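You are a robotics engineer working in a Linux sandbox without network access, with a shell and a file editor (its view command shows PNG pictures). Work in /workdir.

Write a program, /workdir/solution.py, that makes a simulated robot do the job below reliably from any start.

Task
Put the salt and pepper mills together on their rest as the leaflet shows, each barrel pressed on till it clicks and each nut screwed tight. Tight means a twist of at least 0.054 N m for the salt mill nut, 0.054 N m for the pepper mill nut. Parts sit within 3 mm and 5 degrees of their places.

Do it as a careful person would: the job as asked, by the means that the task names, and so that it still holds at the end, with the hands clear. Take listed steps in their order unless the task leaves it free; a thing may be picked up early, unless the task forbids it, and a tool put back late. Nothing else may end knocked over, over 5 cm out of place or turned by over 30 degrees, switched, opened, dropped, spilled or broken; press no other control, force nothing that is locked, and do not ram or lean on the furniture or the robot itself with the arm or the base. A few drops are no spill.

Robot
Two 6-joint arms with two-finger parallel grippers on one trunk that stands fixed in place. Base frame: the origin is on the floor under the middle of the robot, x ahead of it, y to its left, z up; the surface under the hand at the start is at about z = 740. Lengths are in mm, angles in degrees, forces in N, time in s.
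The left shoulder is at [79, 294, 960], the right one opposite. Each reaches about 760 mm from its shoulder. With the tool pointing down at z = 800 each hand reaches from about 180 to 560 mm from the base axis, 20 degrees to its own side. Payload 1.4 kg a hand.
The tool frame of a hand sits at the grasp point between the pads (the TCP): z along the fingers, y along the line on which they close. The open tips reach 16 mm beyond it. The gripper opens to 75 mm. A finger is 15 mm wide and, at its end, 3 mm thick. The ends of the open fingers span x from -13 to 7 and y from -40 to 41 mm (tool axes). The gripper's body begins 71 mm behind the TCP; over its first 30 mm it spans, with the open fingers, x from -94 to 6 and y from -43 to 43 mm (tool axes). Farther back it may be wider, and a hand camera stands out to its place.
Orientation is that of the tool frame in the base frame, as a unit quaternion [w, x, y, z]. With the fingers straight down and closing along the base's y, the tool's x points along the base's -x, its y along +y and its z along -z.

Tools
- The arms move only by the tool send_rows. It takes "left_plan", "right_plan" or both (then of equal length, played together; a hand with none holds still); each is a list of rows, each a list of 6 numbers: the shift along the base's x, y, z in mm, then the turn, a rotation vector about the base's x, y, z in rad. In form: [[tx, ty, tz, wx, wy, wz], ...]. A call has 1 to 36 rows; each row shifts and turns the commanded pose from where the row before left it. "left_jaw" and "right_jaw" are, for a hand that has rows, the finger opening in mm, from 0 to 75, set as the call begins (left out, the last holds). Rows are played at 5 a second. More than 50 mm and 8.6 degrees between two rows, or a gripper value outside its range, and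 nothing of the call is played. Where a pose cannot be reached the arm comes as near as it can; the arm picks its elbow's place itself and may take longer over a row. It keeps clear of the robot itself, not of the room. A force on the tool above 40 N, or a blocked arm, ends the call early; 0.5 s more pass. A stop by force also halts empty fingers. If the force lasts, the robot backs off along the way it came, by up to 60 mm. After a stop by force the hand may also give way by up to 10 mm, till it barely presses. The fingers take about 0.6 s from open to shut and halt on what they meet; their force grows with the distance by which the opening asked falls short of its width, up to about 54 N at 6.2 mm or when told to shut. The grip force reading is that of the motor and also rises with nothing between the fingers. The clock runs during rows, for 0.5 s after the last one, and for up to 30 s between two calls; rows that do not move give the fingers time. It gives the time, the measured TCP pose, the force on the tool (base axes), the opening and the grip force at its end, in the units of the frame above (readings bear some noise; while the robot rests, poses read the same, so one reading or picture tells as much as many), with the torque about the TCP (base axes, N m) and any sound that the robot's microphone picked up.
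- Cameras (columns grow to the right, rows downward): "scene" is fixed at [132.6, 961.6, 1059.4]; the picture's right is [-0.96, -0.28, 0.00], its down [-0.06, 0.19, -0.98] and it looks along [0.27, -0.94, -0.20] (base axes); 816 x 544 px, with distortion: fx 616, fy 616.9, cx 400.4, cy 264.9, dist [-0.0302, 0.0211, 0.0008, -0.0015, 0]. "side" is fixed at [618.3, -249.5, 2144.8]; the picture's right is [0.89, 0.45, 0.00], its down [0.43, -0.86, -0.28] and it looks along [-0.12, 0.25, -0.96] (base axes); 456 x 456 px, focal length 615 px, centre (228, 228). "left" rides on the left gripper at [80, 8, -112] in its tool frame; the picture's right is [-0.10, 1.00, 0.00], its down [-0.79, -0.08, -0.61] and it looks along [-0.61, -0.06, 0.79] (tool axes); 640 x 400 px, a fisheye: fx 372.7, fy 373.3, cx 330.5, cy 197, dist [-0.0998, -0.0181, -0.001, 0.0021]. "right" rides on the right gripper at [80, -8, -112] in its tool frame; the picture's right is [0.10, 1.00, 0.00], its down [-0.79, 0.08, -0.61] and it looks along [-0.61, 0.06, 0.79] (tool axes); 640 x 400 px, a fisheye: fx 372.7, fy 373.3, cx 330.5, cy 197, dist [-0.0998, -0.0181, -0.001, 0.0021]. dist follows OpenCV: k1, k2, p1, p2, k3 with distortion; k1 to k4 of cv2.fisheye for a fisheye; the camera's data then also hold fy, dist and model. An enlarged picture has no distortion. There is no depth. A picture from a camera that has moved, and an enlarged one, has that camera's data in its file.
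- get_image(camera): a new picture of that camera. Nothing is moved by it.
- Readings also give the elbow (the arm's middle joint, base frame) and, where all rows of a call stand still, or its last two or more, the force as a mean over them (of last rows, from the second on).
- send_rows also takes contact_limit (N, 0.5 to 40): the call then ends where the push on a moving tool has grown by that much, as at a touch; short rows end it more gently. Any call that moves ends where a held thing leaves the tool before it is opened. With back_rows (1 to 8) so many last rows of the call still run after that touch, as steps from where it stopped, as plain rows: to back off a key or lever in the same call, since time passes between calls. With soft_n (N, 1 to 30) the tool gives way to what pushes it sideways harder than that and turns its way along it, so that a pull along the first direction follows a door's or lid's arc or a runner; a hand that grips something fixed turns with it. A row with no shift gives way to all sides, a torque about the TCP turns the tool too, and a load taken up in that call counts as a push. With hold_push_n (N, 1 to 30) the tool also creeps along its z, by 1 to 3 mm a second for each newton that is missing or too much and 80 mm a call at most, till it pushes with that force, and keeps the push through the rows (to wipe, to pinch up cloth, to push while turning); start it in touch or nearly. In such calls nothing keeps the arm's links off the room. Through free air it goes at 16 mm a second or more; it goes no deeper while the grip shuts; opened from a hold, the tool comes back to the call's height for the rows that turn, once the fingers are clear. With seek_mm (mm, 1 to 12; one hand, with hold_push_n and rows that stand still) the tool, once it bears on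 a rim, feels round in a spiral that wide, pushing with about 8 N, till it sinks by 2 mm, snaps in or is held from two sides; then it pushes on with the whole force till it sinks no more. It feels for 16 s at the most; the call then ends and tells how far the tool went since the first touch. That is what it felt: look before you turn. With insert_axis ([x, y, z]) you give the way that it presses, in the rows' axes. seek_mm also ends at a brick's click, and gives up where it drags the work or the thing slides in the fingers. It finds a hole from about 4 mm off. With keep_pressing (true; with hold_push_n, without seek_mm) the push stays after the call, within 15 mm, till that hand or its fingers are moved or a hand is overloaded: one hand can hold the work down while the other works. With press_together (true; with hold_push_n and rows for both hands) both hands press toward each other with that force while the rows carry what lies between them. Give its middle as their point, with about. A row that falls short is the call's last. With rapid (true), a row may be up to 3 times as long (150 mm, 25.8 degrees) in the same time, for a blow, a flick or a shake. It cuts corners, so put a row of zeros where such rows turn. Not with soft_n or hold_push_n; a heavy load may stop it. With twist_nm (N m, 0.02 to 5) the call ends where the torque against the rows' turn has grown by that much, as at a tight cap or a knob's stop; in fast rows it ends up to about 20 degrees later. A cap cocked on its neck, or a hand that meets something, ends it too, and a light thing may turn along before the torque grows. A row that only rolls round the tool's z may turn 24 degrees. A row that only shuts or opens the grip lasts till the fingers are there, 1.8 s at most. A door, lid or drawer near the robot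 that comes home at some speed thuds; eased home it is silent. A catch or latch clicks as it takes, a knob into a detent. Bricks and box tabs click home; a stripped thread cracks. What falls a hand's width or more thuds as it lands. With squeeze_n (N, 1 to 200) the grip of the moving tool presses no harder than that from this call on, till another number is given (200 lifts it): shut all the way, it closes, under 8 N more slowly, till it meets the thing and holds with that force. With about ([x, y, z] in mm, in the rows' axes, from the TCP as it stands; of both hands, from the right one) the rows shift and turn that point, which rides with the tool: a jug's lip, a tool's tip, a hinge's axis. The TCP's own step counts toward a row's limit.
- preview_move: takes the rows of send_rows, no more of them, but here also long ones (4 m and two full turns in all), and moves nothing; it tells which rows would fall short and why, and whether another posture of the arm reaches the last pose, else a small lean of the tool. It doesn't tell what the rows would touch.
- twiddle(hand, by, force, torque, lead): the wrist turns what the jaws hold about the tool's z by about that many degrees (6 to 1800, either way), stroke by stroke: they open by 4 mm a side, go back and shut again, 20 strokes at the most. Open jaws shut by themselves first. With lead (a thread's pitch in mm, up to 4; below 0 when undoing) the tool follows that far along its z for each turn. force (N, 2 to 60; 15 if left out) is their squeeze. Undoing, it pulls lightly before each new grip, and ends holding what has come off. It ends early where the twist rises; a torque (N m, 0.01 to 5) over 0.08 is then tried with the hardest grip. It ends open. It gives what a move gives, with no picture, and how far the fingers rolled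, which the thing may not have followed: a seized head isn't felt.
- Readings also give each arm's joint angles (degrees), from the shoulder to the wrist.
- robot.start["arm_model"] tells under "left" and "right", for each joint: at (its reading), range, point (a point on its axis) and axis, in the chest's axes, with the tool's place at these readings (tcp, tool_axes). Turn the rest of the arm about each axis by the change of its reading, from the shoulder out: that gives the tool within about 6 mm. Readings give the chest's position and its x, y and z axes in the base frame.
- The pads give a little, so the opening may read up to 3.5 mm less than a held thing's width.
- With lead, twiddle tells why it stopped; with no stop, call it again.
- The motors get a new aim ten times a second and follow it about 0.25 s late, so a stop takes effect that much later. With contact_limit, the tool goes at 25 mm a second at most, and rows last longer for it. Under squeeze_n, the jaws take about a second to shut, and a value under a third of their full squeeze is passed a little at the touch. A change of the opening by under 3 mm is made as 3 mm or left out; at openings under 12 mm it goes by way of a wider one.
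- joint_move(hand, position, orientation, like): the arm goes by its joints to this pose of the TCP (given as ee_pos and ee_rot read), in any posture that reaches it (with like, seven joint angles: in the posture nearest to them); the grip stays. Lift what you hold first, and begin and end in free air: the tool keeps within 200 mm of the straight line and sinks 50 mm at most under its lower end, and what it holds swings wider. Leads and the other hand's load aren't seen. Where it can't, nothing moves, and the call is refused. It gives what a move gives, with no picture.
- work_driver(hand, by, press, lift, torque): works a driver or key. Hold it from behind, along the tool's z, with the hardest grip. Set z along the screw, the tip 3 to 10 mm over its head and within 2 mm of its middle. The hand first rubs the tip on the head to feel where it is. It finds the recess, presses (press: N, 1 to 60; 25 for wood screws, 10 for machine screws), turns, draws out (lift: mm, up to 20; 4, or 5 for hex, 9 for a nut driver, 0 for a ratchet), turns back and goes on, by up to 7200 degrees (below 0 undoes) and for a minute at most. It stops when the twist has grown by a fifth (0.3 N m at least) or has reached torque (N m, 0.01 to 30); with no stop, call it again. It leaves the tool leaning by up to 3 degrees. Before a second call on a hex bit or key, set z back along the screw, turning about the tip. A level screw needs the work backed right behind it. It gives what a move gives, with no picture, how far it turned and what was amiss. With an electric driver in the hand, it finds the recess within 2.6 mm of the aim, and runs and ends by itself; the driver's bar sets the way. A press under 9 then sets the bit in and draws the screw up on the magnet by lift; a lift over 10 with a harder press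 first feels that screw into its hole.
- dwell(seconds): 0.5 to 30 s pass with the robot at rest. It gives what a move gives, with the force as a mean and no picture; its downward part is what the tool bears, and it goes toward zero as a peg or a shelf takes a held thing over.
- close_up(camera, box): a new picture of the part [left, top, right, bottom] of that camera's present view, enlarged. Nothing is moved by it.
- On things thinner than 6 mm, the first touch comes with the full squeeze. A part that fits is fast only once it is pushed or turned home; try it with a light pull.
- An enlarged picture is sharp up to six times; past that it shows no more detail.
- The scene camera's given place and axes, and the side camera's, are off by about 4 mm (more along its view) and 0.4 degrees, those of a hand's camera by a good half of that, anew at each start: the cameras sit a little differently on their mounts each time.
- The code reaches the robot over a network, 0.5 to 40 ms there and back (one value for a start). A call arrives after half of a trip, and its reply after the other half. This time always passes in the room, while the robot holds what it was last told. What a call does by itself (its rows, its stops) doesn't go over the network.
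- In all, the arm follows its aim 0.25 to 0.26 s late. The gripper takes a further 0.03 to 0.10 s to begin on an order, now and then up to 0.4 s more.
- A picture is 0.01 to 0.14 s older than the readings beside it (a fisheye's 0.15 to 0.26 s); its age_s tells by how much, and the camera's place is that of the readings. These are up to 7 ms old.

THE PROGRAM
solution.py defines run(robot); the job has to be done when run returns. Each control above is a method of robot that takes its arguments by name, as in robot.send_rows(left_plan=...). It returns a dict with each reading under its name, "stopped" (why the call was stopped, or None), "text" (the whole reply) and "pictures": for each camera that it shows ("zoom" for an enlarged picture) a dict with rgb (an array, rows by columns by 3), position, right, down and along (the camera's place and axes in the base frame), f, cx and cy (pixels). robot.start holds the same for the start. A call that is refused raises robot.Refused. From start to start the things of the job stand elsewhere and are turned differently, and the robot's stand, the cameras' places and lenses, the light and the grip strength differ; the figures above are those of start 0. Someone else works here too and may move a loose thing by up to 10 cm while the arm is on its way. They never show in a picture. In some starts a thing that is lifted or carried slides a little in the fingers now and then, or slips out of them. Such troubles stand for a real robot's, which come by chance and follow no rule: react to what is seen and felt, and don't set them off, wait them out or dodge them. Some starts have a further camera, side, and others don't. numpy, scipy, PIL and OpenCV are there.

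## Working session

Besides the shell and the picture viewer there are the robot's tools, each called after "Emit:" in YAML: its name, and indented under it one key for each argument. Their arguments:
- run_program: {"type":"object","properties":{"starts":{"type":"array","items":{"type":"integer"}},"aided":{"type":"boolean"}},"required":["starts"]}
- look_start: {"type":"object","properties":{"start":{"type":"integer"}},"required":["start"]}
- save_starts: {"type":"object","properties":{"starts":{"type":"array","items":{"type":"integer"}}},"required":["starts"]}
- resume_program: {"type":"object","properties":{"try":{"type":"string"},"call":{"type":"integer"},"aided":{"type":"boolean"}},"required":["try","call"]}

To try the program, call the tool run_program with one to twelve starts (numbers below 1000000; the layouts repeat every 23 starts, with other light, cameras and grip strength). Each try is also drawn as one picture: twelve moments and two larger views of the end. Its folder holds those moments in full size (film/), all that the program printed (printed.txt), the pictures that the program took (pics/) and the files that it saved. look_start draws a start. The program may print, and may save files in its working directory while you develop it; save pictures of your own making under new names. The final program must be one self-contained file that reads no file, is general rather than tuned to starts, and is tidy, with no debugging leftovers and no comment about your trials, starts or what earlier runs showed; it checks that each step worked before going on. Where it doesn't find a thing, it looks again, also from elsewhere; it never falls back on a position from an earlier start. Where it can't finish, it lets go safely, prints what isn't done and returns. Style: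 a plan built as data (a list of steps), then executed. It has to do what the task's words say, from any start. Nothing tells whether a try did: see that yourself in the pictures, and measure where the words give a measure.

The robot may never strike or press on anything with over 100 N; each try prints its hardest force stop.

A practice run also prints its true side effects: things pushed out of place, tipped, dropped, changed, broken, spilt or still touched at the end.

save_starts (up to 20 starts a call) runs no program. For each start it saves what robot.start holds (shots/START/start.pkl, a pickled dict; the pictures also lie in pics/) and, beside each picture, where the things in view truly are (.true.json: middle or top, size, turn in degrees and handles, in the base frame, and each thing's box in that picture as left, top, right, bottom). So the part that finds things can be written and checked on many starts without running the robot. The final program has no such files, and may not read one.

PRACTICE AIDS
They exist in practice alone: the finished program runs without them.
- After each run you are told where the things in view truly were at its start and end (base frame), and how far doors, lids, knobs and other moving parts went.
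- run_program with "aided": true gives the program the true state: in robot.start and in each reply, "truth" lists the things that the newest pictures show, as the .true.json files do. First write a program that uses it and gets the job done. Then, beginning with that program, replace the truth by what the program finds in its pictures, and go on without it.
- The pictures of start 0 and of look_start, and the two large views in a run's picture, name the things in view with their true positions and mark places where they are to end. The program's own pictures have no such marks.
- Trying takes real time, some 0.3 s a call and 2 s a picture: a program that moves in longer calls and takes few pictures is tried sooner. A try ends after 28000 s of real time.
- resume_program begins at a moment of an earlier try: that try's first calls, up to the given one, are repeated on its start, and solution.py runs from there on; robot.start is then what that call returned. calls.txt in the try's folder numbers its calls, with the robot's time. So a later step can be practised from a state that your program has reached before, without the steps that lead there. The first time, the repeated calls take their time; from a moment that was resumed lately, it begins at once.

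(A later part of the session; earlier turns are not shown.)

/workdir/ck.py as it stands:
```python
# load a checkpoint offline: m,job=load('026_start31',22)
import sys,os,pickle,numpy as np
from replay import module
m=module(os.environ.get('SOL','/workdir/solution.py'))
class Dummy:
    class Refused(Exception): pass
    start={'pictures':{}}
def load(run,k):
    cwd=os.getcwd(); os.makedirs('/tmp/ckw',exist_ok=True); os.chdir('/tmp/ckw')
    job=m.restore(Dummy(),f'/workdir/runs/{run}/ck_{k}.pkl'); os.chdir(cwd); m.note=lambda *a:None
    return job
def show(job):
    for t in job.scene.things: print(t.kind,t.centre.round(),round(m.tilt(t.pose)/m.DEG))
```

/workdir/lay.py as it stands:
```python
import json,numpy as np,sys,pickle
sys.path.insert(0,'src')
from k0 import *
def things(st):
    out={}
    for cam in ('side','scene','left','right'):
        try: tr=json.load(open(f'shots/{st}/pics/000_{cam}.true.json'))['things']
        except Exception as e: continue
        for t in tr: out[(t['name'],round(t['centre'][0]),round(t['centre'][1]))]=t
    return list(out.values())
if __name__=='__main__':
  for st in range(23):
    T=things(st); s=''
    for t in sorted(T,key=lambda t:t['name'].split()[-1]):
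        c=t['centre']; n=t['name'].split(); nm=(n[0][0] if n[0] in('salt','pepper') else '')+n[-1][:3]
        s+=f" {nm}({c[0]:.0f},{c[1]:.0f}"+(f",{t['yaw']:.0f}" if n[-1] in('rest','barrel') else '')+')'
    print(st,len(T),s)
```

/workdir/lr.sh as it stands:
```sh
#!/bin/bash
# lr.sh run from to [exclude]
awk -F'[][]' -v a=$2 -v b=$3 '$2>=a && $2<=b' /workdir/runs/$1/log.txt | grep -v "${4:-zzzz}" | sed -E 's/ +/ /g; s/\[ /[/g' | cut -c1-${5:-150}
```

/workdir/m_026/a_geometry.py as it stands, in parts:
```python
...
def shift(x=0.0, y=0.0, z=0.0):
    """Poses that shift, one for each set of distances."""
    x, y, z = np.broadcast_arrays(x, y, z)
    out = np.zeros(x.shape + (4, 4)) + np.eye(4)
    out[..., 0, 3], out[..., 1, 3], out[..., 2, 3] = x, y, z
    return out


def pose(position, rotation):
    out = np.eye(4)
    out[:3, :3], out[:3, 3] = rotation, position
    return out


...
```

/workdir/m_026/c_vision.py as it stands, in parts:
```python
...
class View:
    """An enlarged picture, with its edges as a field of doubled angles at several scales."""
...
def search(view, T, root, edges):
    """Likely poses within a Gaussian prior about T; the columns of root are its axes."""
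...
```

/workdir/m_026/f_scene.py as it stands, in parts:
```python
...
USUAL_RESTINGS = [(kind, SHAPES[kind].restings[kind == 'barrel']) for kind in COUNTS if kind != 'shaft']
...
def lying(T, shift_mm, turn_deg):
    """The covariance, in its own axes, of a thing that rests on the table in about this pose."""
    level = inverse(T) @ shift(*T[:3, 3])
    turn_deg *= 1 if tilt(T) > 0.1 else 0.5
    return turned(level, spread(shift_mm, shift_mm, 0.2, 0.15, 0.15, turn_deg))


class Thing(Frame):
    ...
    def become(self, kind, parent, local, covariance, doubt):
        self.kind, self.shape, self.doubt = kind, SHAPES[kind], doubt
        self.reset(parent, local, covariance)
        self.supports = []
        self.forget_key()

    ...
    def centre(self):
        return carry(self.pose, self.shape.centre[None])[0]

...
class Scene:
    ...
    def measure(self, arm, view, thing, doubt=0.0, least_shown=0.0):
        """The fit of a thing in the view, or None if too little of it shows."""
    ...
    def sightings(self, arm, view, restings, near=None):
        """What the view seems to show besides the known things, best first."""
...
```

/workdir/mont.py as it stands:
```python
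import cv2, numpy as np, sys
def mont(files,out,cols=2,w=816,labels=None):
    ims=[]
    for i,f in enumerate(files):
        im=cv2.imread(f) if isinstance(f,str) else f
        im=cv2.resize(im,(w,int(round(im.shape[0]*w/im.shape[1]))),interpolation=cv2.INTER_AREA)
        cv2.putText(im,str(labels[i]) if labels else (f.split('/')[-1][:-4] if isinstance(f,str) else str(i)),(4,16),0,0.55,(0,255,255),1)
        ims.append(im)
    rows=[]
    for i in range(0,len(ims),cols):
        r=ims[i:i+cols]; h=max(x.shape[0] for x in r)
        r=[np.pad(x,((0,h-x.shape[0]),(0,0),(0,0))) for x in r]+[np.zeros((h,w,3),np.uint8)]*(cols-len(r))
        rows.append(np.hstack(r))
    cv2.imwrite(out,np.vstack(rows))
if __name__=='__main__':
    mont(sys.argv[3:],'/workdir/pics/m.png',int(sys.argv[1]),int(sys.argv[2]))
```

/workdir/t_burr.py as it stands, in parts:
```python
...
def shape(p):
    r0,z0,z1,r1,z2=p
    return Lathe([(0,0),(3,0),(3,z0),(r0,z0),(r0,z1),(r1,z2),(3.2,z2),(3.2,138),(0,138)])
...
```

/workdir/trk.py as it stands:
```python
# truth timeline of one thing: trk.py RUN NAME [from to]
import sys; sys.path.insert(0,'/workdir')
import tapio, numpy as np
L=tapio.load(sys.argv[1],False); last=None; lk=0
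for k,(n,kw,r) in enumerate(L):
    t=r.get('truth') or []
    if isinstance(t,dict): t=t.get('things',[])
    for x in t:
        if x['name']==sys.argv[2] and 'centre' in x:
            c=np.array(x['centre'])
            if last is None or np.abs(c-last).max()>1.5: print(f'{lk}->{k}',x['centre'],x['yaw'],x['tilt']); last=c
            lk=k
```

View /workdir/runs/026_start31/film.png

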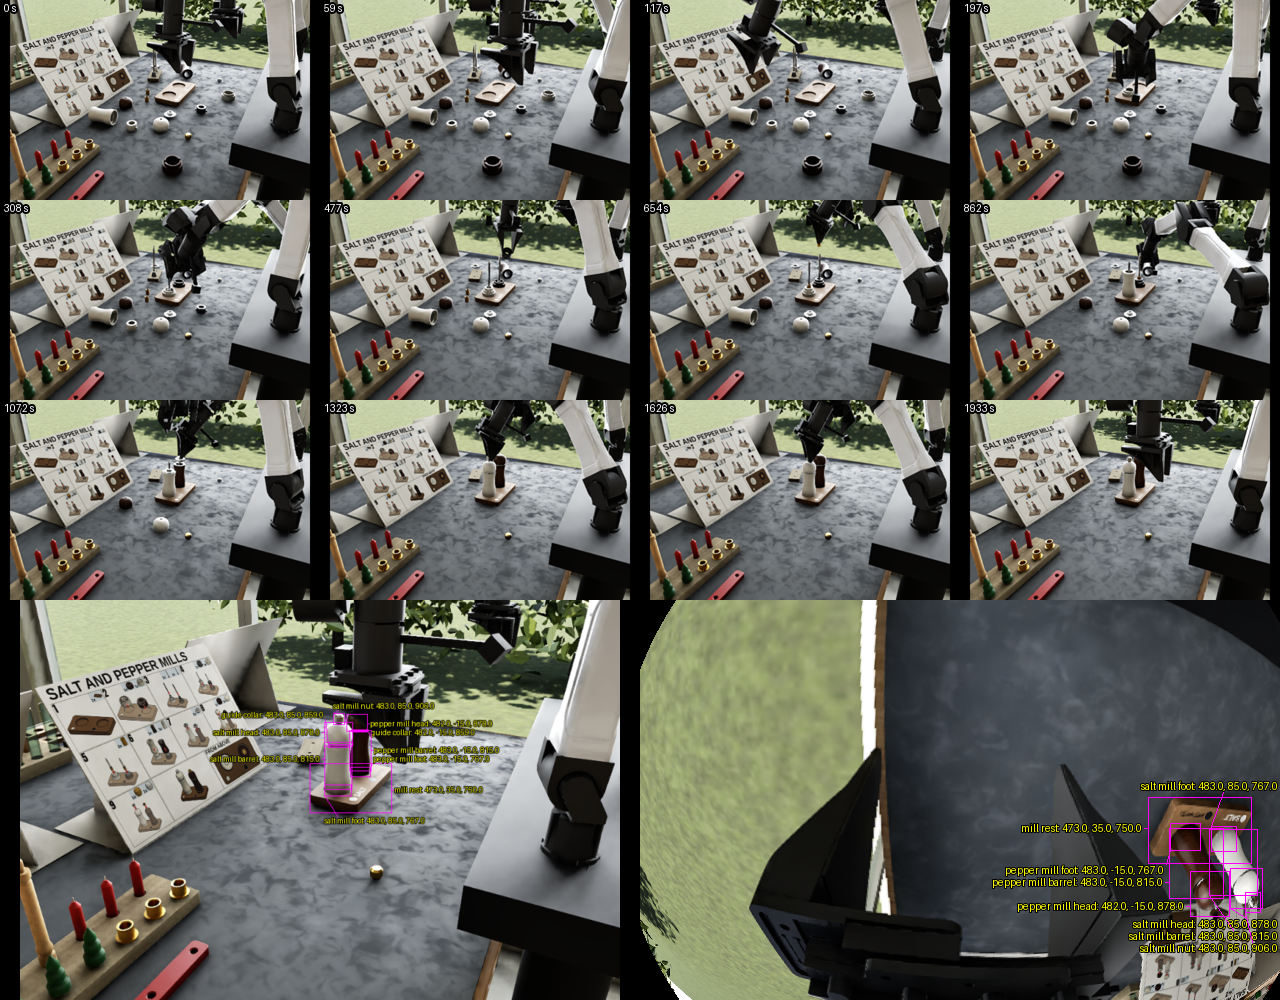

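```bash
cd /workdir; ./lr.sh 026_start31 0 89 'key \|see rest' 200 | grep -v " see \(foot\|ring\|barrel\|head\|collar\|sleeve\|shaft\|holder\)" | cut -c1-170 | head -70; python3 - <<'E'
from lay import things
import numpy as np
P={}
for st in range(23):
    for t in things(st):
        k=t['name'].split()[-1]
        if 'centre' in t: P.setdefault(k,[]).append(t['centre'][:2])
for k,v in P.items():
    v=np.array(v); d=np.minimum(*[np.hypot(v[:,0]-79,v[:,1]-s*294) for s in (1,-1)]); print(k,len(v),v.min(0),v.max(0),'far from nearer shoulder',d.max().round())
E
```

```text
[0] ===== 0 find the rest clock 0 real 0 cpu 1
[2] v1 r see fingers 0.80 s11 n158 d[3.9 1.1 -4.9 -0.3 0.4] 
[4] v2 l see fingers 0.81 s13 n158 d[3.2 -0.9 -5.8 -0.5 0.5] 
[11] v3 inspect rest 0.90 at [468.4 35.1] -> [('rest', 0.83, 18.6), ('rest', 0.57, 10.2)]
[11] ===== 1 calibrate the arms clock 19 real 34 cpu 2
[18] v7 l see fingers 0.82 s1 n158 d[0.1 0. -0.1 -0.1 0. ] 
[26] v11 r see fingers 0.72 s2 n158 d[0.1 -0. -0.2 -0. 0.2] 
[26] ===== 2 find the parts clock 48 real 85 cpu 4
[29] v12 inspect barrel 0.77 at [542.4 -210.6] -> [('barrel', 0.78, 10.1)]
[30] v13 inspect foot 0.45 at [265.4 -26.3] -> [('foot', 0.7, 13.5), ('head', 0.49, 3.1)]
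[31] v14 inspect nut 0.47 at [344.4 -178.4] -> [('nut', 0.56, 3.6)]
[31] v14 r see nut 0.58 s0 n160 d[-0. 0.1 0. 0.5 -0.1] 
[33] v15 r see nut 0.47 s1 n140 d[0.3 -0.1 0.7 -0.1 -0.1] 
[34] v16 inspect holder 0.88 at [635.5 -92.7] -> [('holder', 0.88, 11.6), ('holder', 0.58, 6.2)]
[37] v19 inspect barrel 0.51 at [627.5 -118. ] -> []
[38] v20 inspect sleeve 0.62 at [574.3 88.2] -> [('sleeve', 0.84, 7.0)]
[39] v21 inspect collar 0.54 at [699.2 -213.4] -> [('collar', 0.7, 6.7)]
[51] v26 r see nut 0.64 s2 n140 d[-0.5 1.9 -1.2 0.9 -0.3] 
[55] v28 inspect ring 0.69 at [327.5 129.9] -> [('ring', 0.67, 6.6)]
[56] v29 inspect sleeve 0.66 at [544. 147.9] -> [('sleeve', 0.87, 7.3)]
[59] v31 inspect collar 0.72 at [414.3 210.4] -> [('collar', 0.87, 11.6)]
[60] v32 inspect ring 0.44 at [764.9 133.7] -> [('holder', 0.46, 3.9), ('holder', 0.43, 3.4)]
[63] v34 inspect head 0.62 at [594.6 219.7] -> [('head', 0.6, 4.5)]
[64] v35 inspect ring 0.45 at [761.3 132.8] -> [('holder', 0.47, 4.0), ('holder', 0.46, 4.0)]
[67] v37 inspect nut 0.50 at [792.8 259.3] -> [('nut', 0.37, 1.4)]
[70] v39 inspect barrel 0.87 at [558.2 342.4] -> [('barrel', 0.86, 14.5)]
[71] v40 inspect sleeve 0.46 at [752.4 387.5] -> [('holder', 0.38, 2.5), ('holder', 0.38, 2.4)]
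[72] v41 inspect nut 0.42 at [816.2 235.6] -> [('holder', 0.4, 2.4), ('nut', 0.43, 2.0), ('nut', 0.41, 1.8)]
[75] v43 inspect ring 0.86 at [492.1 337.4] -> [('ring', 0.9, 9.6)]
[76] v44 inspect barrel 0.54 at [706.3 241.7] -> [('holder', 0.52, 4.0), ('barrel', 0.44, 3.3), ('holder', 0.38, 2.4)]
[77] v45 inspect nut 0.60 at [839.9 325.4] -> [('nut', 0.62, 4.3), ('holder', 0.43, 3.1), ('sleeve', 0.36, 1.3)]
[77] v45 l see nut 0.54 s8 n165 d[-10.5 1.2 -2.6 -1.1 -0.6] 
[78] v46 inspect nut 0.55 at [844.5 360.8] -> [('nut', 0.56, 3.7), ('holder', 0.43, 3.4), ('holder', 0.36, 2.1)]
[78] v46 l see nut 0.66 s28 n163 d[10.6 -0.6 -12.7 -0.3 0.1] 
[79] v47 inspect sleeve 0.47 at [757.9 387. ] -> [('holder', 0.41, 2.9), ('holder', 0.38, 2.4)]
[80] v48 inspect head 0.47 at [770.6 104.4] -> [('holder', 0.4, 2.5)]
[83] v50 inspect head 0.97 at [408.7 294.4] -> [('head', 0.92, 8.5)]
[84] v51 inspect sleeve 0.47 at [765.6 386.4] -> [('holder', 0.42, 3.1), ('holder', 0.41, 2.9)]
[85] v52 inspect nut 0.42 at [814.7 239.7] -> [('nut', 0.42, 1.9)]
[88] v54 inspect foot 0.61 at [296.9 452.2] -> [('foot', 0.72, 14.1)]
[89] v55 inspect nut 0.57 at [308.9 306.6] -> []
[89] right [11.1 2.3 -4.9 -0.4 -0.9 -0.2] [-0.1 0.3 0.2 3. -0.8 -0.8] [84.6 -8.6 -117.6]
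[89] left [-5.6 -4.3 -6.3 -0.1 -1. -0.2] [0. -0.2 0.1 -0.6 1.6 -2.3] [82.1 8.1 -118. ]
[89] ===== 3 fit the salt mill's foot clock 135 real 340 cpu 40
[89] PLAN foot at [267.1 -24.4 754.1] right pitch 24 bearing 50 pick 0.1 total 0.1
rest 23 [ 337. -176.] [562. 144.] far from nearer shoulder 537.0
foot 46 [ 269. -462.] [645. 452.] far from nearer shoulder 628.0
shaft 46 [ 476. -413.] [694.  49.] far from nearer shoulder 661.0
ring 46 [ 211. -457.] [722. 410.] far from nearer shoulder 675.0
sleeve 46 [ 271. -526.] [732. 390.] far from nearer shoulder 658.0
collar 46 [ 281. -530.] [751. 429.] far from nearer shoulder 681.0
head 46 [ 248. -207.] [645. 401.] far from nearer shoulder 601.0
barrel 46 [ 345. -423.] [756. 392.] far from nearer shoulder 685.0
nut 23 [ 319. -411.] [752.   5.] far from nearer shoulder 684.0
```

```bash
cd /workdir; python3 mont.py 4 400 runs/026_start31/v/0{27,30,33,36,38,42,49,53,55,45,46,52}.jpg; ls runs/026_start31/v | head -60 | tr '\n' ' '
```

```text
001.jpg 002.jpg 003.jpg 004.jpg 005.jpg 006.jpg 007.jpg 008.jpg 009.jpg 010.jpg 011.jpg 012.jpg 013.jpg 014.jpg 015.jpg 016.jpg 017.jpg 018.jpg 019.jpg 020.jpg 021.jpg 022.jpg 023.jpg 024.jpg 025.jpg 026.jpg 027.jpg 028.jpg 029.jpg 030.jpg 031.jpg 032.jpg 033.jpg 034.jpg 035.jpg 036.jpg 037.jpg 038.jpg 039.jpg 040.jpg 041.jpg 042.jpg 043.jpg 044.jpg 045.jpg 046.jpg 047.jpg 048.jpg 049.jpg 050.jpg 051.jpg 052.jpg 053.jpg 054.jpg 055.jpg 056.jpg 057.jpg 058.jpg 059.jpg 060.jpg 
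```

View /workdir/pics/m.png

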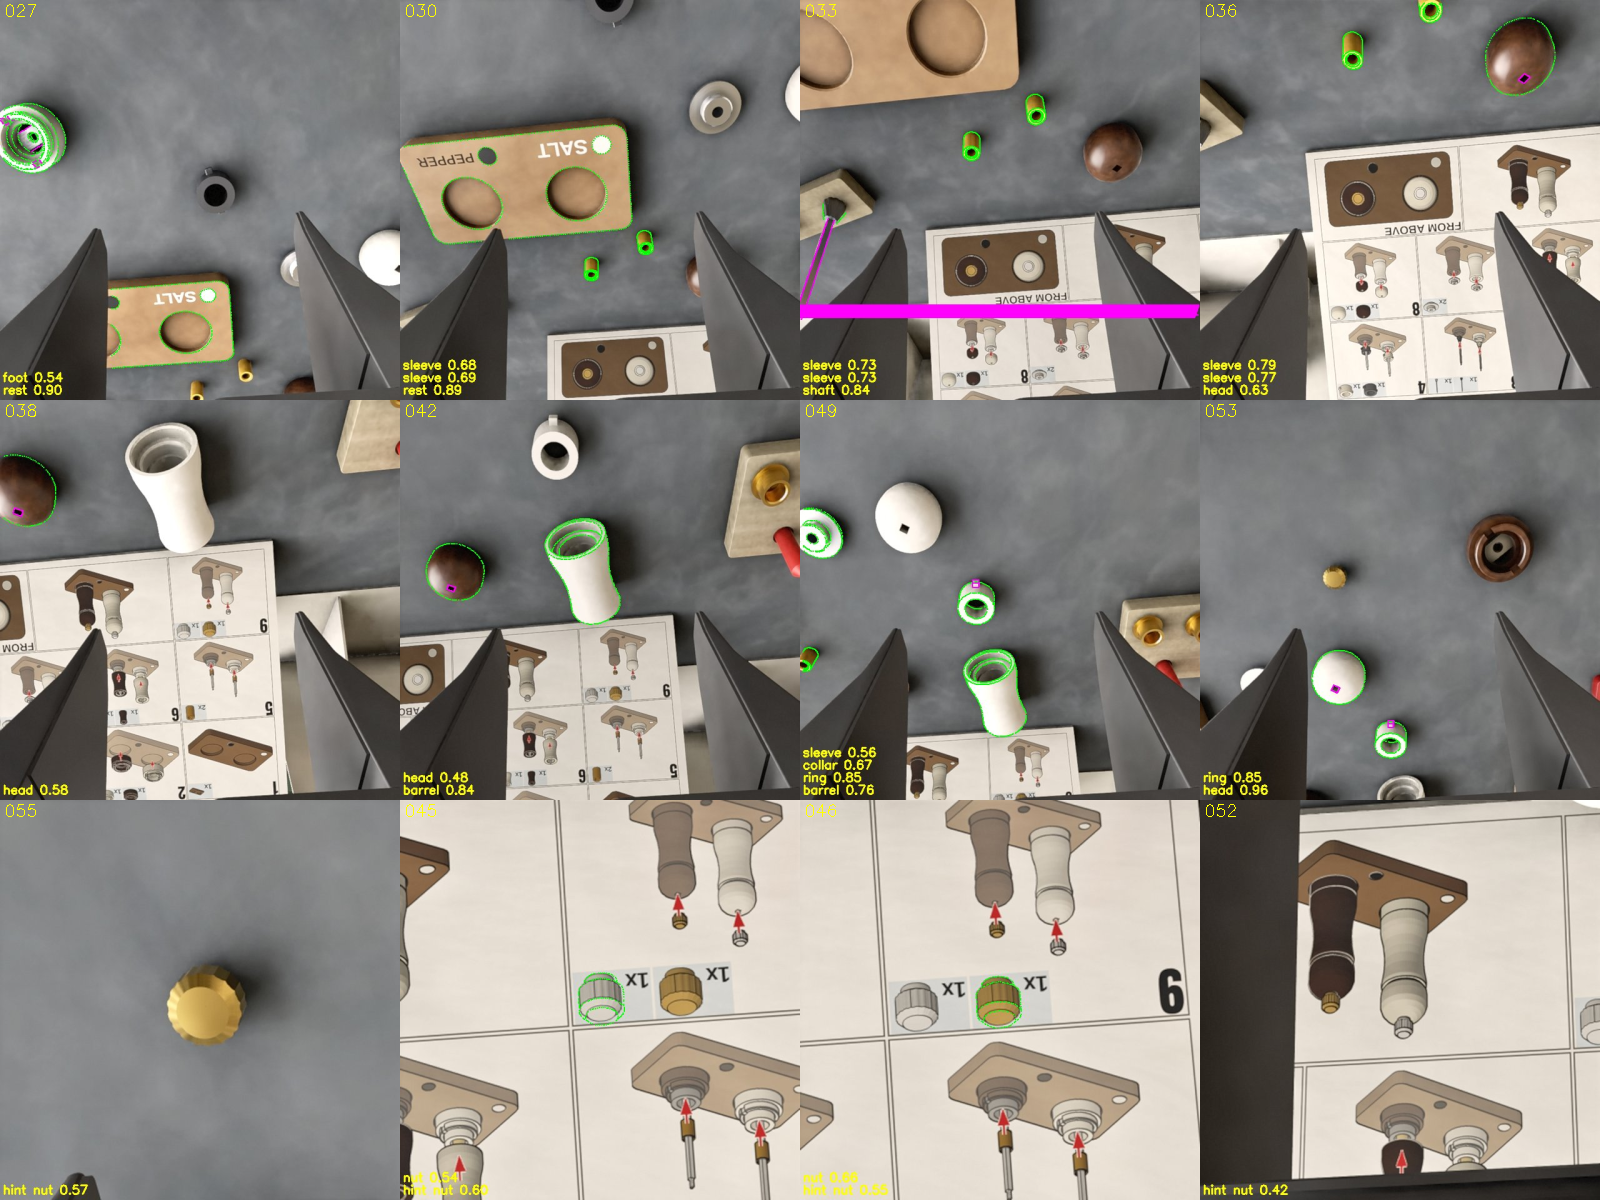

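```bash
cd /workdir; cat tapio.py; cat replay.py | head -40; ls runs/026_start31/pics | sed -n 95,125p | tr '\n' ' '
```

```text
import pickle,cv2,numpy as np
def load(run,pics=True):
    out=[]; f=open(f'/workdir/runs/{run}/tap.pkl','rb')
    while True:
        try: n,kw,r=pickle.load(f)
        except (EOFError,pickle.UnpicklingError): return out
        if pics:
            for p in r['pictures'].values():
                if p['rgb'] is not None: p['rgb']=cv2.imdecode(p['rgb'],1)
        out.append((n,kw,r))
def bgr(p,g=.75): return (255*(p['rgb'][...,::-1]/255.)**g).astype(np.uint8)
import pickle,cv2,glob,os,sys,numpy as np
from tapio import load
class Fake:
    class Refused(Exception): pass
    def __init__(s,run):
        s.calls=load(run,False); s.start=s.calls[0][2]; s.k=0
        s.files=sorted(glob.glob(f'/workdir/runs/{run}/pics/*_zoom.png'),key=lambda f:int(os.path.basename(f).split('_')[0])); s.p=0
        n=sum(c[0]=='close_up' for c in s.calls); s.files=s.files[-n:]
    def __getattr__(s,name):
        def call(**kw):
            s.k+=1
            if s.k>=len(s.calls): raise SystemExit('end of replay')
            n,_,r=s.calls[s.k]
            assert n==name,(s.k,n,name)
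            if name=='close_up':
                r['pictures']['zoom']['rgb']=cv2.imread(s.files[s.p])[...,::-1].copy(); s.file=s.files[s.p]; s.p+=1
            return r
        return call
def module(path):
    import types; m=types.ModuleType('sol'); sys.modules['sol']=m; exec(compile(open(path).read(),path,'exec'),m.__dict__); return m
087_zoom.json 087_zoom.png 088_zoom.json 088_zoom.png 090_zoom.json 090_zoom.png 091_zoom.json 091_zoom.png 092_zoom.json 092_zoom.png 094_zoom.json 094_zoom.png 095_zoom.json 095_zoom.png 096_zoom.json 096_zoom.png 097_zoom.json 097_zoom.png 099_zoom.json 099_zoom.png 1002_zoom.json 1002_zoom.png 1004_zoom.json 1004_zoom.png 1005_zoom.json 1005_zoom.png 1007_zoom.json 1007_zoom.png 1008_zoom.json 1008_zoom.png 100_zoom.json 
```

```bash
cd /workdir; cat >> ck.py <<'E'
import cv2,glob
from tapio import load as tapload
def view_at(run,call):
    calls=tapload(run,False); files=sorted(glob.glob(f'/workdir/runs/{run}/pics/*_zoom.png'),key=lambda f:int(os.path.basename(f).split('_')[0]))
    n=sum(c[0]=='close_up' for c in calls); files=files[-n:]; k=sum(c[0]=='close_up' for c in calls[:call+1])-1
    assert calls[call][0]=='close_up'
    p=dict(calls[call][2]['pictures']['zoom'],rgb=cv2.imread(files[k])[...,::-1].copy()); return m.View(p)
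E
cat > /tmp/t1.py <<'E'
from ck import *
job=load('026_start31',3); v=view_at('026_start31',89); arm=job.arms[1]; sc=job.scene
print(v.f)
T=m.shift(308.9,306.6,740); sc.spare.become('nut',None,T,m.lying(T,3,2),0.)
F=sc.measure(arm,v,sc.spare,0.,0.65); print(F.support,len(F.points))
import cv2
for s in (0.7,0.5,0.35):
    w=m.View(dict(rgb=cv2.resize(v.rgb,None,fx=s,fy=s,interpolation=cv2.INTER_AREA),f=v.f*s,cx=(v.centre[0]+.5)*s,cy=(v.centre[1]+.5)*s))
    F=sc.measure(arm,w,sc.spare,0.,0.65); print(s,F.support,len(F.points))
E
OMP_NUM_THREADS=1 python3 - < /tmp/t1.py; grep -h "inspect nut" runs/02[36]_start*/log.txt | awk '{print}' | sed -E 's/ +/ /g; s/\[ /[/g' | python3 -c "
import sys,re
import numpy as np
for l in sys.stdin:
    m=re.search(r'nut ([\d.]+) at \[([-\d. ]+)\] -> (.*)',l); x,y=map(float,m.group(2).split()); d=min(np.hypot(x-79,y-294),np.hypot(x-79,y+294))
    if d<720: print(m.group(1),round(x),round(y),m.group(3)[:40])
" | sort | awk 'NR%1==0' | column -c 220 | head -70
```

```text
2055.2
0.5975273760476623 166
0.7 0.6500726713825967 164
0.5 0.6522001009860958 162
0.35 0.627255134238998 158bash: column: command not found
```

```bash
cd /workdir; cat > /tmp/t1.py <<'E'
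from ck import *
job=load('026_start31',3); v=view_at('026_start31',89); arm=job.arms[1]; sc=job.scene
d=m.detect
def det(*a):
    r=d(*a); print(a[3].shape.radius if a[3].shape.round else 0,[(round(float(s),2),T[:2,3].round()) for s,T in r]); return r
m.detect=det
print([(s.kind,s.support) for s in sc.sightings(arm,v,m.USUAL_RESTINGS,np.array([308.9,306.6,749]))])
E
OMP_NUM_THREADS=1 python3 - < /tmp/t1.py; grep -h "inspect nut" runs/02[36]_start*/log.txt | awk '{print}' | sed -E 's/ +/ /g; s/\[ /[/g' | python3 -c "
import sys,re
import numpy as np
for l in sys.stdin:
    m=re.search(r'nut ([\d.]+) at \[([-\d. ]+)\] -> (.*)',l); x,y=map(float,m.group(2).split()); d=min(np.hypot(x-79,y-294),np.hypot(x-79,y+294))
    if d<720: print(m.group(1),round(x),round(y),re.sub(r'[^\w. ]','',m.group(3))[:16])
" | sort | paste - - - - | head -70
```

```text
0 [(0.14, array([338., 338.])), (0.14, array([339., 328.]))]
27.0 [(0.12, array([307., 317.]))]
17.0 [(0.19, array([305., 320.])), (0.14, array([311., 309.]))]
7.5 [(0.26, array([303., 317.])), (0.25, array([308., 306.]))]
27.0 [(0.15, array([363., 357.])), (0.11, array([316., 315.]))]
21.0 [(0.2, array([305., 318.])), (0.19, array([306., 308.]))]
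26.0 [(0.15, array([321., 318.])), (0.1, array([292., 314.]))]
9.8 [(0.67, array([309., 307.])), (0.28, array([307., 318.]))]
[('nut', np.float64(0.606473633484752))]
0.42 469 -191 nut 0.39 1.6	0.42 536 -445 holder 0.64 5.9 	0.42 548 307 	0.42 548 353 holder 0.44 3.2 
0.42 549 362 	0.42 551 349 holder 0.42 2.7	0.42 552 268 	0.42 552 559 holder 0.44 3.1 
0.42 560 295 holder 0.48 3.5 	0.42 591 513 	0.42 595 494 holder 0.39 2.4 	0.42 597 485 nut 0.4 1.7
0.42 604 484 nut 0.37 1.4	0.42 630 515 sleeve 0.37 1.4	0.42 726 -19 holder 0.51 4.4 	0.42 731 -22 holder 0.44 3.3 
0.42 733 267 	0.42 734 132 holder 0.54 4.3 	0.42 757 -165 holder 0.43 3.4 	0.42 766 292 
0.43 544 463 holder 0.56 4.8	0.43 545 459 holder 0.52 4.3	0.43 546 215 	0.43 548 343 holder 0.42 2.8 
0.43 549 349 	0.43 550 517 	0.43 557 270 holder 0.5 4.3 h	0.43 567 295 
0.43 597 -289 barrel 0.66 9.2	0.43 602 447 nut 0.37 1.4	0.43 609 594 nut 0.42 1.9	0.43 610 595 nut 0.38 1.4
0.43 616 469 holder 0.49 3.9 	0.43 617 322 sleeve 0.37 1.3	0.43 621 514 	0.43 640 578 sleeve 0.38 1.5 
0.43 652 519 	0.43 726 -18 holder 0.49 4.1 	0.43 735 268 holder 0.45 3.1	0.43 740 -447 holder 0.66 7.6 
0.43 741 71 barrel 0.41 2.4 	0.43 751 -153 	0.43 752 -169 holder 0.43 3.3 	0.43 755 -145 holder 0.41 3.0 
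0.43 760 -91 holder 0.42 3.1 	0.43 760 289 	0.43 780 183 holder 0.46 3.6 	0.43 788 184 holder 0.59 5.8 
0.43 789 264 nut 0.56 3.7 hol	0.43 795 319 holder 0.46 3.6	0.44 224 -160 barrel 0.57 5.1	0.44 435 177 
0.44 467 -191 nut 0.39 1.7	0.44 540 286 	0.44 542 456 holder 0.57 4.8	0.44 549 512 holder 0.46 3.1
0.44 552 458 holder 0.58 5.0 	0.44 553 516 holder 0.58 5.0 	0.44 553 518 	0.44 557 269 holder 0.48 3.9 
0.44 558 294 holder 0.38 2.2	0.44 558 366 	0.44 565 274 	0.44 573 516 
0.44 579 516 nut 0.36 1.3	0.44 592 427 	0.44 684 -240 nut 0.45 2.3	0.44 689 485 
0.44 728 103 	0.44 732 178 holder 0.44 3.4 	0.44 734 -24 holder 0.51 4.0 	0.44 735 267 
0.44 760 -224 nut 0.42 2.0 nut	0.44 766 289 	0.44 779 -202 holder 0.41 3.0 	0.44 780 184 holder 0.46 3.7 
0.44 787 210 holder 0.6 5.6 h	0.44 790 190 holder 0.44 3.5 	0.44 793 318 	0.44 794 265 nut 0.43 2.1 nut
0.44 796 318 holder 0.44 3.3 	0.45 429 276 collar 0.86 11.3	0.45 455 73 holder 0.45 3.5 	0.45 549 461 holder 0.54 4.6 
0.45 551 396 	0.45 552 452 	0.45 553 401 	0.45 564 615 holder 0.44 3.5
0.45 572 514 	0.45 573 516 	0.45 582 570 holder 0.53 4.9 	0.45 594 484 nut 0.4 1.7
0.45 598 -449 holder 0.39 2.7 	0.45 607 489 holder 0.52 5.0 	0.45 703 495 	0.45 736 267 holder 0.46 3.2
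0.45 744 122 holder 0.39 2.6	0.45 754 -169 holder 0.45 3.7 	0.45 758 86 holder 0.5 3.8	0.45 769 117 holder 0.42 3.1 
0.45 788 212 nut 0.41 1.9	0.45 790 186 nut 0.44 2.2	0.45 791 201 holder 0.6 5.5 b	0.45 794 266 nut 0.57 3.7 hol
0.46 435 177 	0.46 455 71 	0.46 472 -189 holder 0.46 3.2 	0.46 548 351 
0.46 564 458 	0.46 591 479 	0.46 592 480 nut 0.38 1.5	0.46 596 -469 holder 0.43 3.1 
0.46 616 468 holder 0.55 4.7 	0.46 674 -444 holder 0.42 2.9	0.46 678 -446 holder 0.44 3.1 	0.46 744 122 holder 0.39 2.6
0.46 758 -65 holder 0.36 2.1 	0.46 758 86 holder 0.5 3.8	0.46 764 290 	0.46 772 133 holder 0.39 2.6 
0.46 787 195 holder 0.6 5.7 h	0.46 790 194 nut 0.41 1.9	0.46 790 199 nut 0.46 2.4	0.46 792 204 barrel 0.38 2.4 
0.46 794 262 holder 0.54 4.4 	0.47 344 -178 nut 0.56 3.6	0.47 537 243 	0.47 548 253 holder 0.48 3.7 
0.47 551 462 holder 0.53 4.4 	0.47 600 455 holder 0.51 4.2 	0.47 601 526 	0.47 640 609 sleeve 0.38 1.5
0.47 759 -66 holder 0.39 2.5 	0.47 764 -224 nut 0.51 2.7	0.47 778 -202 holder 0.39 2.6 	0.47 790 203 holder 0.6 5.5 b
0.47 795 266 holder 0.48 3.7 	0.48 456 72 holder 0.47 3.7	0.48 600 455 holder 0.51 4.2 	0.48 735 -22 holder 0.36 2.1 
0.48 772 133 holder 0.4 2.7 h	0.48 789 267 nut 0.38 1.5	0.49 567 338 	0.49 600 454 holder 0.52 4.5 
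0.49 757 -168 nut 0.51 3.0	0.49 798 257 holder 0.46 3.4 	0.50 354 -189 nut 0.6 4.1	0.50 414 -220 nut 0.48 2.6
0.50 462 75 holder 0.51 4.6 	0.50 620 591 holder 0.44 2.9	0.50 793 259 nut 0.37 1.4	0.51 415 56 holder 0.54 4.4
0.51 630 95 collar 0.79 9.6	0.51 678 -7 nut 0.58 3.8	0.52 589 -10 nut 0.56 3.6	0.52 762 -132 nut 0.38 1.5
0.52 772 164 holder 0.44 3.5 	0.53 380 -106 nut 0.57 3.7 bar	0.53 382 -340 nut 0.5 2.8	0.54 419 -178 nut 0.61 4.2
0.54 470 408 	0.54 760 -131 nut 0.37 1.4	0.55 376 -104 nut 0.63 4.4	0.55 422 -418 nut 0.53 3.2
0.55 451 357 nut 0.61 4.2	0.55 505 62 nut 0.55 3.5	0.55 583 -145 nut 0.53 3.3	0.56 284 55 nut 0.58 3.9
0.56 429 -350 nut 0.56 3.6	0.56 552 -390 nut 0.56 3.6	0.56 754 164 holder 0.45 3.6 	0.57 309 307 
0.57 313 -208 nut 0.58 3.8	0.57 384 -138 nut 0.62 4.3	0.58 407 -258 nut 0.58 3.7	0.58 658 78 nut 0.64 4.5
0.59 356 -189 	0.59 550 -31 nut 0.52 3.1	0.60 388 110 nut 0.61 4.2	0.60 435 -93 nut 0.62 4.4 hol
0.60 483 -281 nut 0.58 3.9	0.60 535 344 nut 0.58 3.9	0.61 676 -244 nut 0.56 3.6	0.62 390 -208 nut 0.6 4.0
0.62 443 281 nut 0.67 5.0	0.62 525 231 nut 0.66 4.8	0.63 568 470 nut 0.63 4.4	0.63 601 404 nut 0.54 3.4
0.63 643 -106 nut 0.66 4.8 hol	0.64 309 -128 nut 0.63 4.3	0.64 364 10 nut 0.62 4.3	0.64 496 477 nut 0.67 4.4
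0.64 586 256 nut 0.62 4.5	0.64 608 94 nut 0.65 4.6	0.65 579 338 nut 0.58 4.0	0.67 356 124 nut 0.69 5.0
0.67 396 151 nut 0.68 4.9	0.67 534 -33 nut 0.57 3.8	0.68 297 166 nut 0.63 4.4	0.68 534 347 nut 0.64 4.4
0.69 587 217 nut 0.66 4.8	0.71 566 470 	0.76 585 387 nut 0.62 4.1	
```

```bash
cd /workdir; cat > /tmp/t1.py <<'E'
from ck import *
job=load('026_start31',3); v=view_at('026_start31',89); arm=job.arms[1]; sc=job.scene
d=m.detect
def det(*a):
    r=d(*a); print([(round(float(s),2),T[:2,3].round()) for s,T in r],end=' '); return r
m.detect=det
rng=np.random.default_rng(0)
for k in range(14):
    print([(s.kind,round(s.support,2)) for s in sc.sightings(arm,v,m.USUAL_RESTINGS[-1:],np.array([308.9,306.6,749])+rng.normal(size=3)*(0.05 if k<5 else 1.5))])
E
OMP_NUM_THREADS=1 python3 - < /tmp/t1.py
```

```text
[(0.67, array([309., 307.])), (0.28, array([307., 318.]))] [('nut', np.float64(0.6))]
[(0.66, array([309., 307.])), (0.28, array([307., 318.]))] [('nut', np.float64(0.6))]
[(0.3, array([306., 312.])), (0.18, array([306., 323.]))] []
[(0.66, array([309., 307.])), (0.28, array([307., 318.]))] [('nut', np.float64(0.6))]
[(0.67, array([309., 307.])), (0.26, array([305., 319.]))] [('nut', np.float64(0.6))]
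[(0.56, array([309., 307.])), (0.3, array([303., 317.]))] [('nut', np.float64(0.6))]
[(0.63, array([309., 307.])), (0.27, array([306., 317.]))] [('nut', np.float64(0.61))]
[(0.56, array([309., 307.])), (0.3, array([303., 317.]))] [('nut', np.float64(0.6))]
[(0.67, array([309., 307.])), (0.28, array([307., 318.]))] [('nut', np.float64(0.61))]
[(0.67, array([309., 307.])), (0.3, array([303., 317.]))] [('nut', np.float64(0.6))]
[(0.67, array([309., 307.])), (0.29, array([303., 317.]))] [('nut', np.float64(0.6))]
[(0.67, array([309., 307.])), (0.28, array([307., 318.]))] [('nut', np.float64(0.59))]
[(0.62, array([309., 307.])), (0.26, array([303., 319.]))] [('nut', np.float64(0.6))]
[(0.65, array([309., 307.])), (0.3, array([303., 317.]))] [('nut', np.float64(0.6))]
```

```bash
cd /workdir; ./lr.sh 026_start26 76 92 'key \|see rest' 200 | cut -c1-170; grep THING runs/026_start26/log.txt | cut -c1-60; python3 trk.py 026_start26 "salt mill foot"
```

```text
[76] v48 r see ring 0.66 s1 n118 d[1. 0.2 -0.5 0.2 -0.1] 
[76] v48 r see collar 0.60 s2 n253 d[-0.3 -0.7 0.5 -0.4 -0.5] 
[78] v49 r see ring 0.70 s2 n187 d[1.5 0.2 -0.8 0.2 0.1] 
[79] v50 inspect barrel 0.65 at [489.9 -346.5] -> [('barrel', 0.76, 9.5)]
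[79] v50 r see barrel 0.76 s4 n279 d[0. 0. -1.4 -0.1 -0.2] 
[81] v51 r see barrel 0.53 s3 n312 d[-0.3 -0.5 -0.6 -0.1 -0. ] 
[81] right [-9.6 1.6 -5. -0.1 -0.7 0.6] [0.1 -0.2 -0.3 -1. 1.1 -0.3] [78.9 -8.6 -112.1]
[81] left [7.3 -1.3 -7.2 0.4 -0.7 -0.3] [0.1 0.1 -0. 3.7 1.6 -2.3] [80.6 6.3 -115.9]
[81] ===== 3 fit the salt mill's foot clock 126 real 307 cpu 39
[81] PLAN foot at [636.7 -18.7 754.1] left pitch 42 bearing 250 pick 0.5 total 1.0
[84] v52 l see foot 0.06 s1 n456 d[0. -0.5 0. -0.1 -0.3] 
[85] v53 l see foot 0.14 s4 n443 d[34.2 27.9 0.2 0.3 0.1] MOVED
[85] TROUBLE the foot is not where it should be
[88] v54 l see holder 0.92 s2 n127 d[1.1 -0.9 0.7 -0.1 0. ] 
[88] v54 l see collar 0.61 s3 n234 d[-0.3 -0.2 0.6 -0.6 -0.2] 
[88] v54 l see nut 0.61 s2 n160 d[-0.8 1.3 1.8 -0.4 0.3] 
[89] v55 inspect foot 0.59 at [625.7 -117.8] -> [('foot', 0.71, 10.4), ('foot', 0.4, 2.6), ('head', 0.42, 1.8)]
[89] v55 l see foot 0.71 s1 n389 d[-0. -0. -0.5 -0.2 0.2] 
[89] TROUBLE no way is found to bring the foot to its place
[90] TROUBLE no way is found to bring the foot to its place
[91] TROUBLE no way is found to bring the foot to its place
[92] TROUBLE no way is found to bring the foot to its place
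[81] THING barrel [567.  112.4 766.3] key 166 sup [0.74, 0.7
[81] THING barrel [ 458.1 -318.9  766.1] key -39 sup [0.76, 
[81] THING collar [604.9 356.4 749.5] key -0 sup [0.76, 0.73
[81] THING collar [ 676.6 -177.9  749.5] key 0 sup [0.72, 0.
[81] THING foot [636.7 -18.7 754.1] key 95 sup [0.71, 0.55, 
[81] THING foot [590.4 220.5 753.9] key 103 sup [0.61, 0.56,
[81] THING head [429.2 130.3 758.1] key 1 sup [0.83, 0.97] t
[81] THING head [416.  333.3 757.9] key 72 sup [0.8, 0.69] t
[81] THING holder [ 561.7 -156.6  749. ] key 85 sup [0.9, 0.
[81] THING nut [788.4 200.6 749. ] key -0 sup [0.44, 0.17, 0
[81] THING nut [524.1 230.1 748.9] key 0 sup [0.67, 0.66, 0.
[81] THING nut [551.4 -32.4 748.9] key -0 sup [0.52, 0.52, 0
[81] THING rest [400.7 -42.7 749.6] key 10 sup [0.7, 0.85, 0
[81] THING ring [316.2 208.9 751. ] key 100 sup [0.71, 0.77]
[81] THING ring [ 485.1 -231.4  751. ] key 178 sup [0.74, 0.
[81] THING shaft [ 560.9 -189.3  828.4] key 160 sup [0.57, 0
[81] THING shaft [ 564.3 -124.8  828.1] key 109 sup [0.6, 0.
[81] THING sleeve [382.2  61.2 751.1] key 0 sup [0.83, 0.67,
[81] THING sleeve [481.5 212.4 751.1] key -0 sup [0.83, 0.79
0->0 [645.0, -23.0, 754.0] -85.0 0
82->83 [633.0, -122.0, 754.0] -68.0 0
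```

View /workdir/runs/026_start26/film.png

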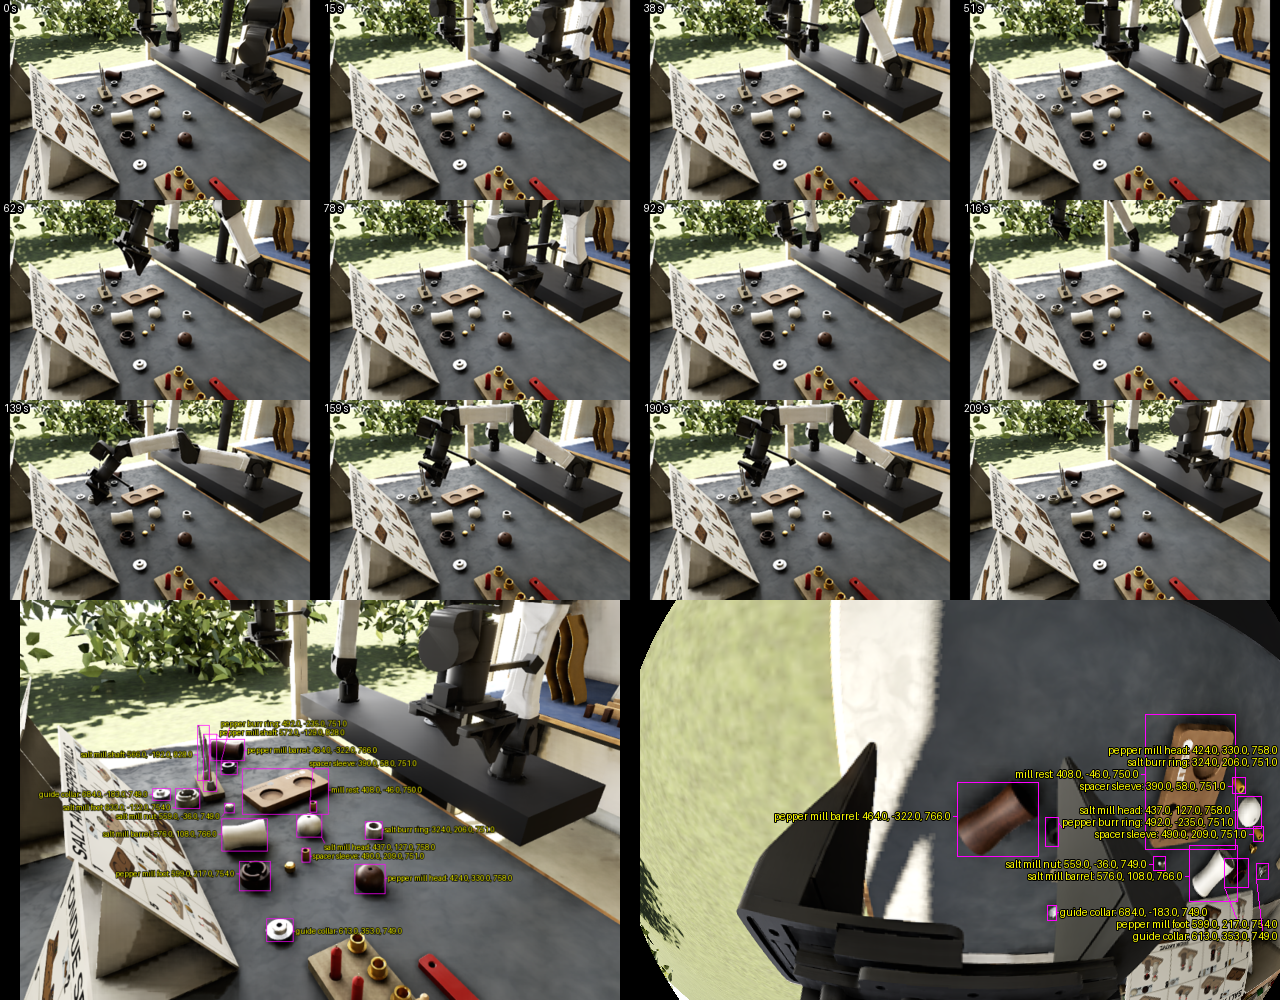

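```bash
cd /workdir; python3 - <<'E'
import cv2,numpy as np
a=cv2.imread('runs/026_start30/film.png'); b=cv2.imread('runs/026_start28/film.png')
cv2.imwrite('pics/m.png',np.r_[a[600:],b[600:]])
E
python3 trk.py 026_start30 "salt mill nut" | tail -3; python3 trk.py 026_start28 "salt mill nut" | tail -3; ls runs/026_start30
```

```text
833->834 [488.0, 27.0, 913.0] -114.0 1
835->836 [313.0, 26.0, 750.0] 151.0 90
836->837 [316.0, 23.0, 750.0] 159.0 82
962->963 [490.0, 133.0, 913.0] -121.0 1
964->965 [488.0, 132.0, 913.0] 149.0 1
966->967 [461.0, 80.0, 770.0] 17.0 82
busy.png
calls.txt
ck_0.pkl
ck_1.pkl
ck_10.pkl
ck_11.pkl
ck_12.pkl
ck_13.pkl
ck_14.pkl
ck_15.pkl
ck_16.pkl
ck_17.pkl
ck_18.pkl
ck_19.pkl
ck_2.pkl
ck_26.pkl
ck_3.pkl
ck_4.pkl
ck_5.pkl
ck_6.pkl
ck_7.pkl
ck_8.pkl
ck_9.pkl
film
film.png
log.txt
pics
printed.txt
solution.py
tap.pkl
v
```

View /workdir/pics/m.png

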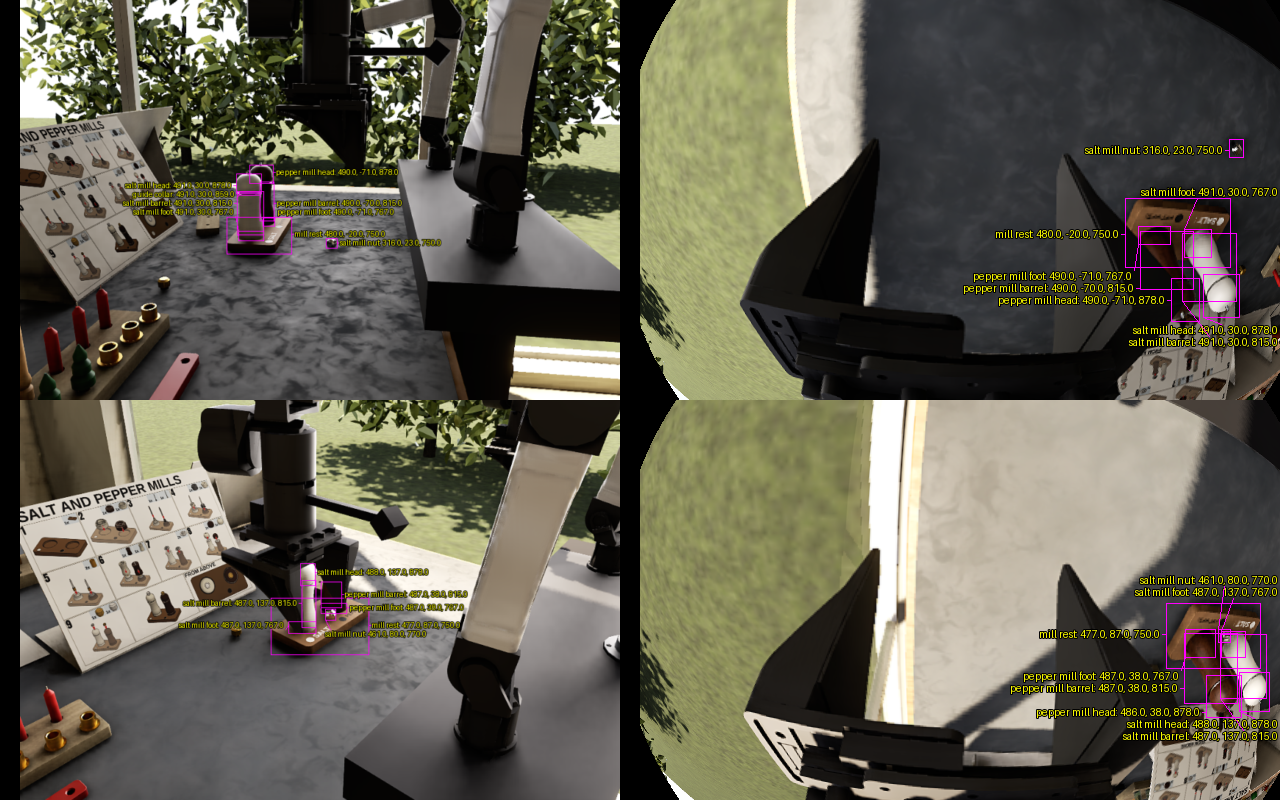

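```bash
cd /workdir; cat > /tmp/t1.py <<'E'
from ck import *
import cv2
out=[]
for run,lo,hi,P,yaw in (('026_start30',848,935,(316,23,750),159),('026_start28',976,1060,(461,80,770),17)):
    calls=tapload(run,False)
    for k in range(lo,hi):
        if calls[k][0]!='close_up': continue
        p=calls[k][2]['pictures']['zoom']; R=np.array([p['right'],p['down'],p['along']]); X=R@(np.array(P)-p['position']); u=X[:2]/X[2]*p['f']+[p['cx'],p['cy']]
        if X[2]>0 and (u>15).all() and (u<625).all():
            v=view_at(run,k); im=cv2.copyMakeBorder(v.rgb[...,::-1],60,60,60,60,0); a,b=u.astype(int); c=cv2.resize(im[b:b+120,a:a+120],(240,240),interpolation=cv2.INTER_CUBIC); cv2.putText(c,f'{k} {X[2]:.0f}',(3,15),0,.5,(0,255,255)); out.append(c)
while len(out)%6: out.append(out[0]*0)
cv2.imwrite('pics/m.png',np.concatenate([np.concatenate(out[i:i+6],1) for i in range(0,len(out),6)]))
E
OMP_NUM_THREADS=1 python3 - < /tmp/t1.py
```

```text
(no output)
```

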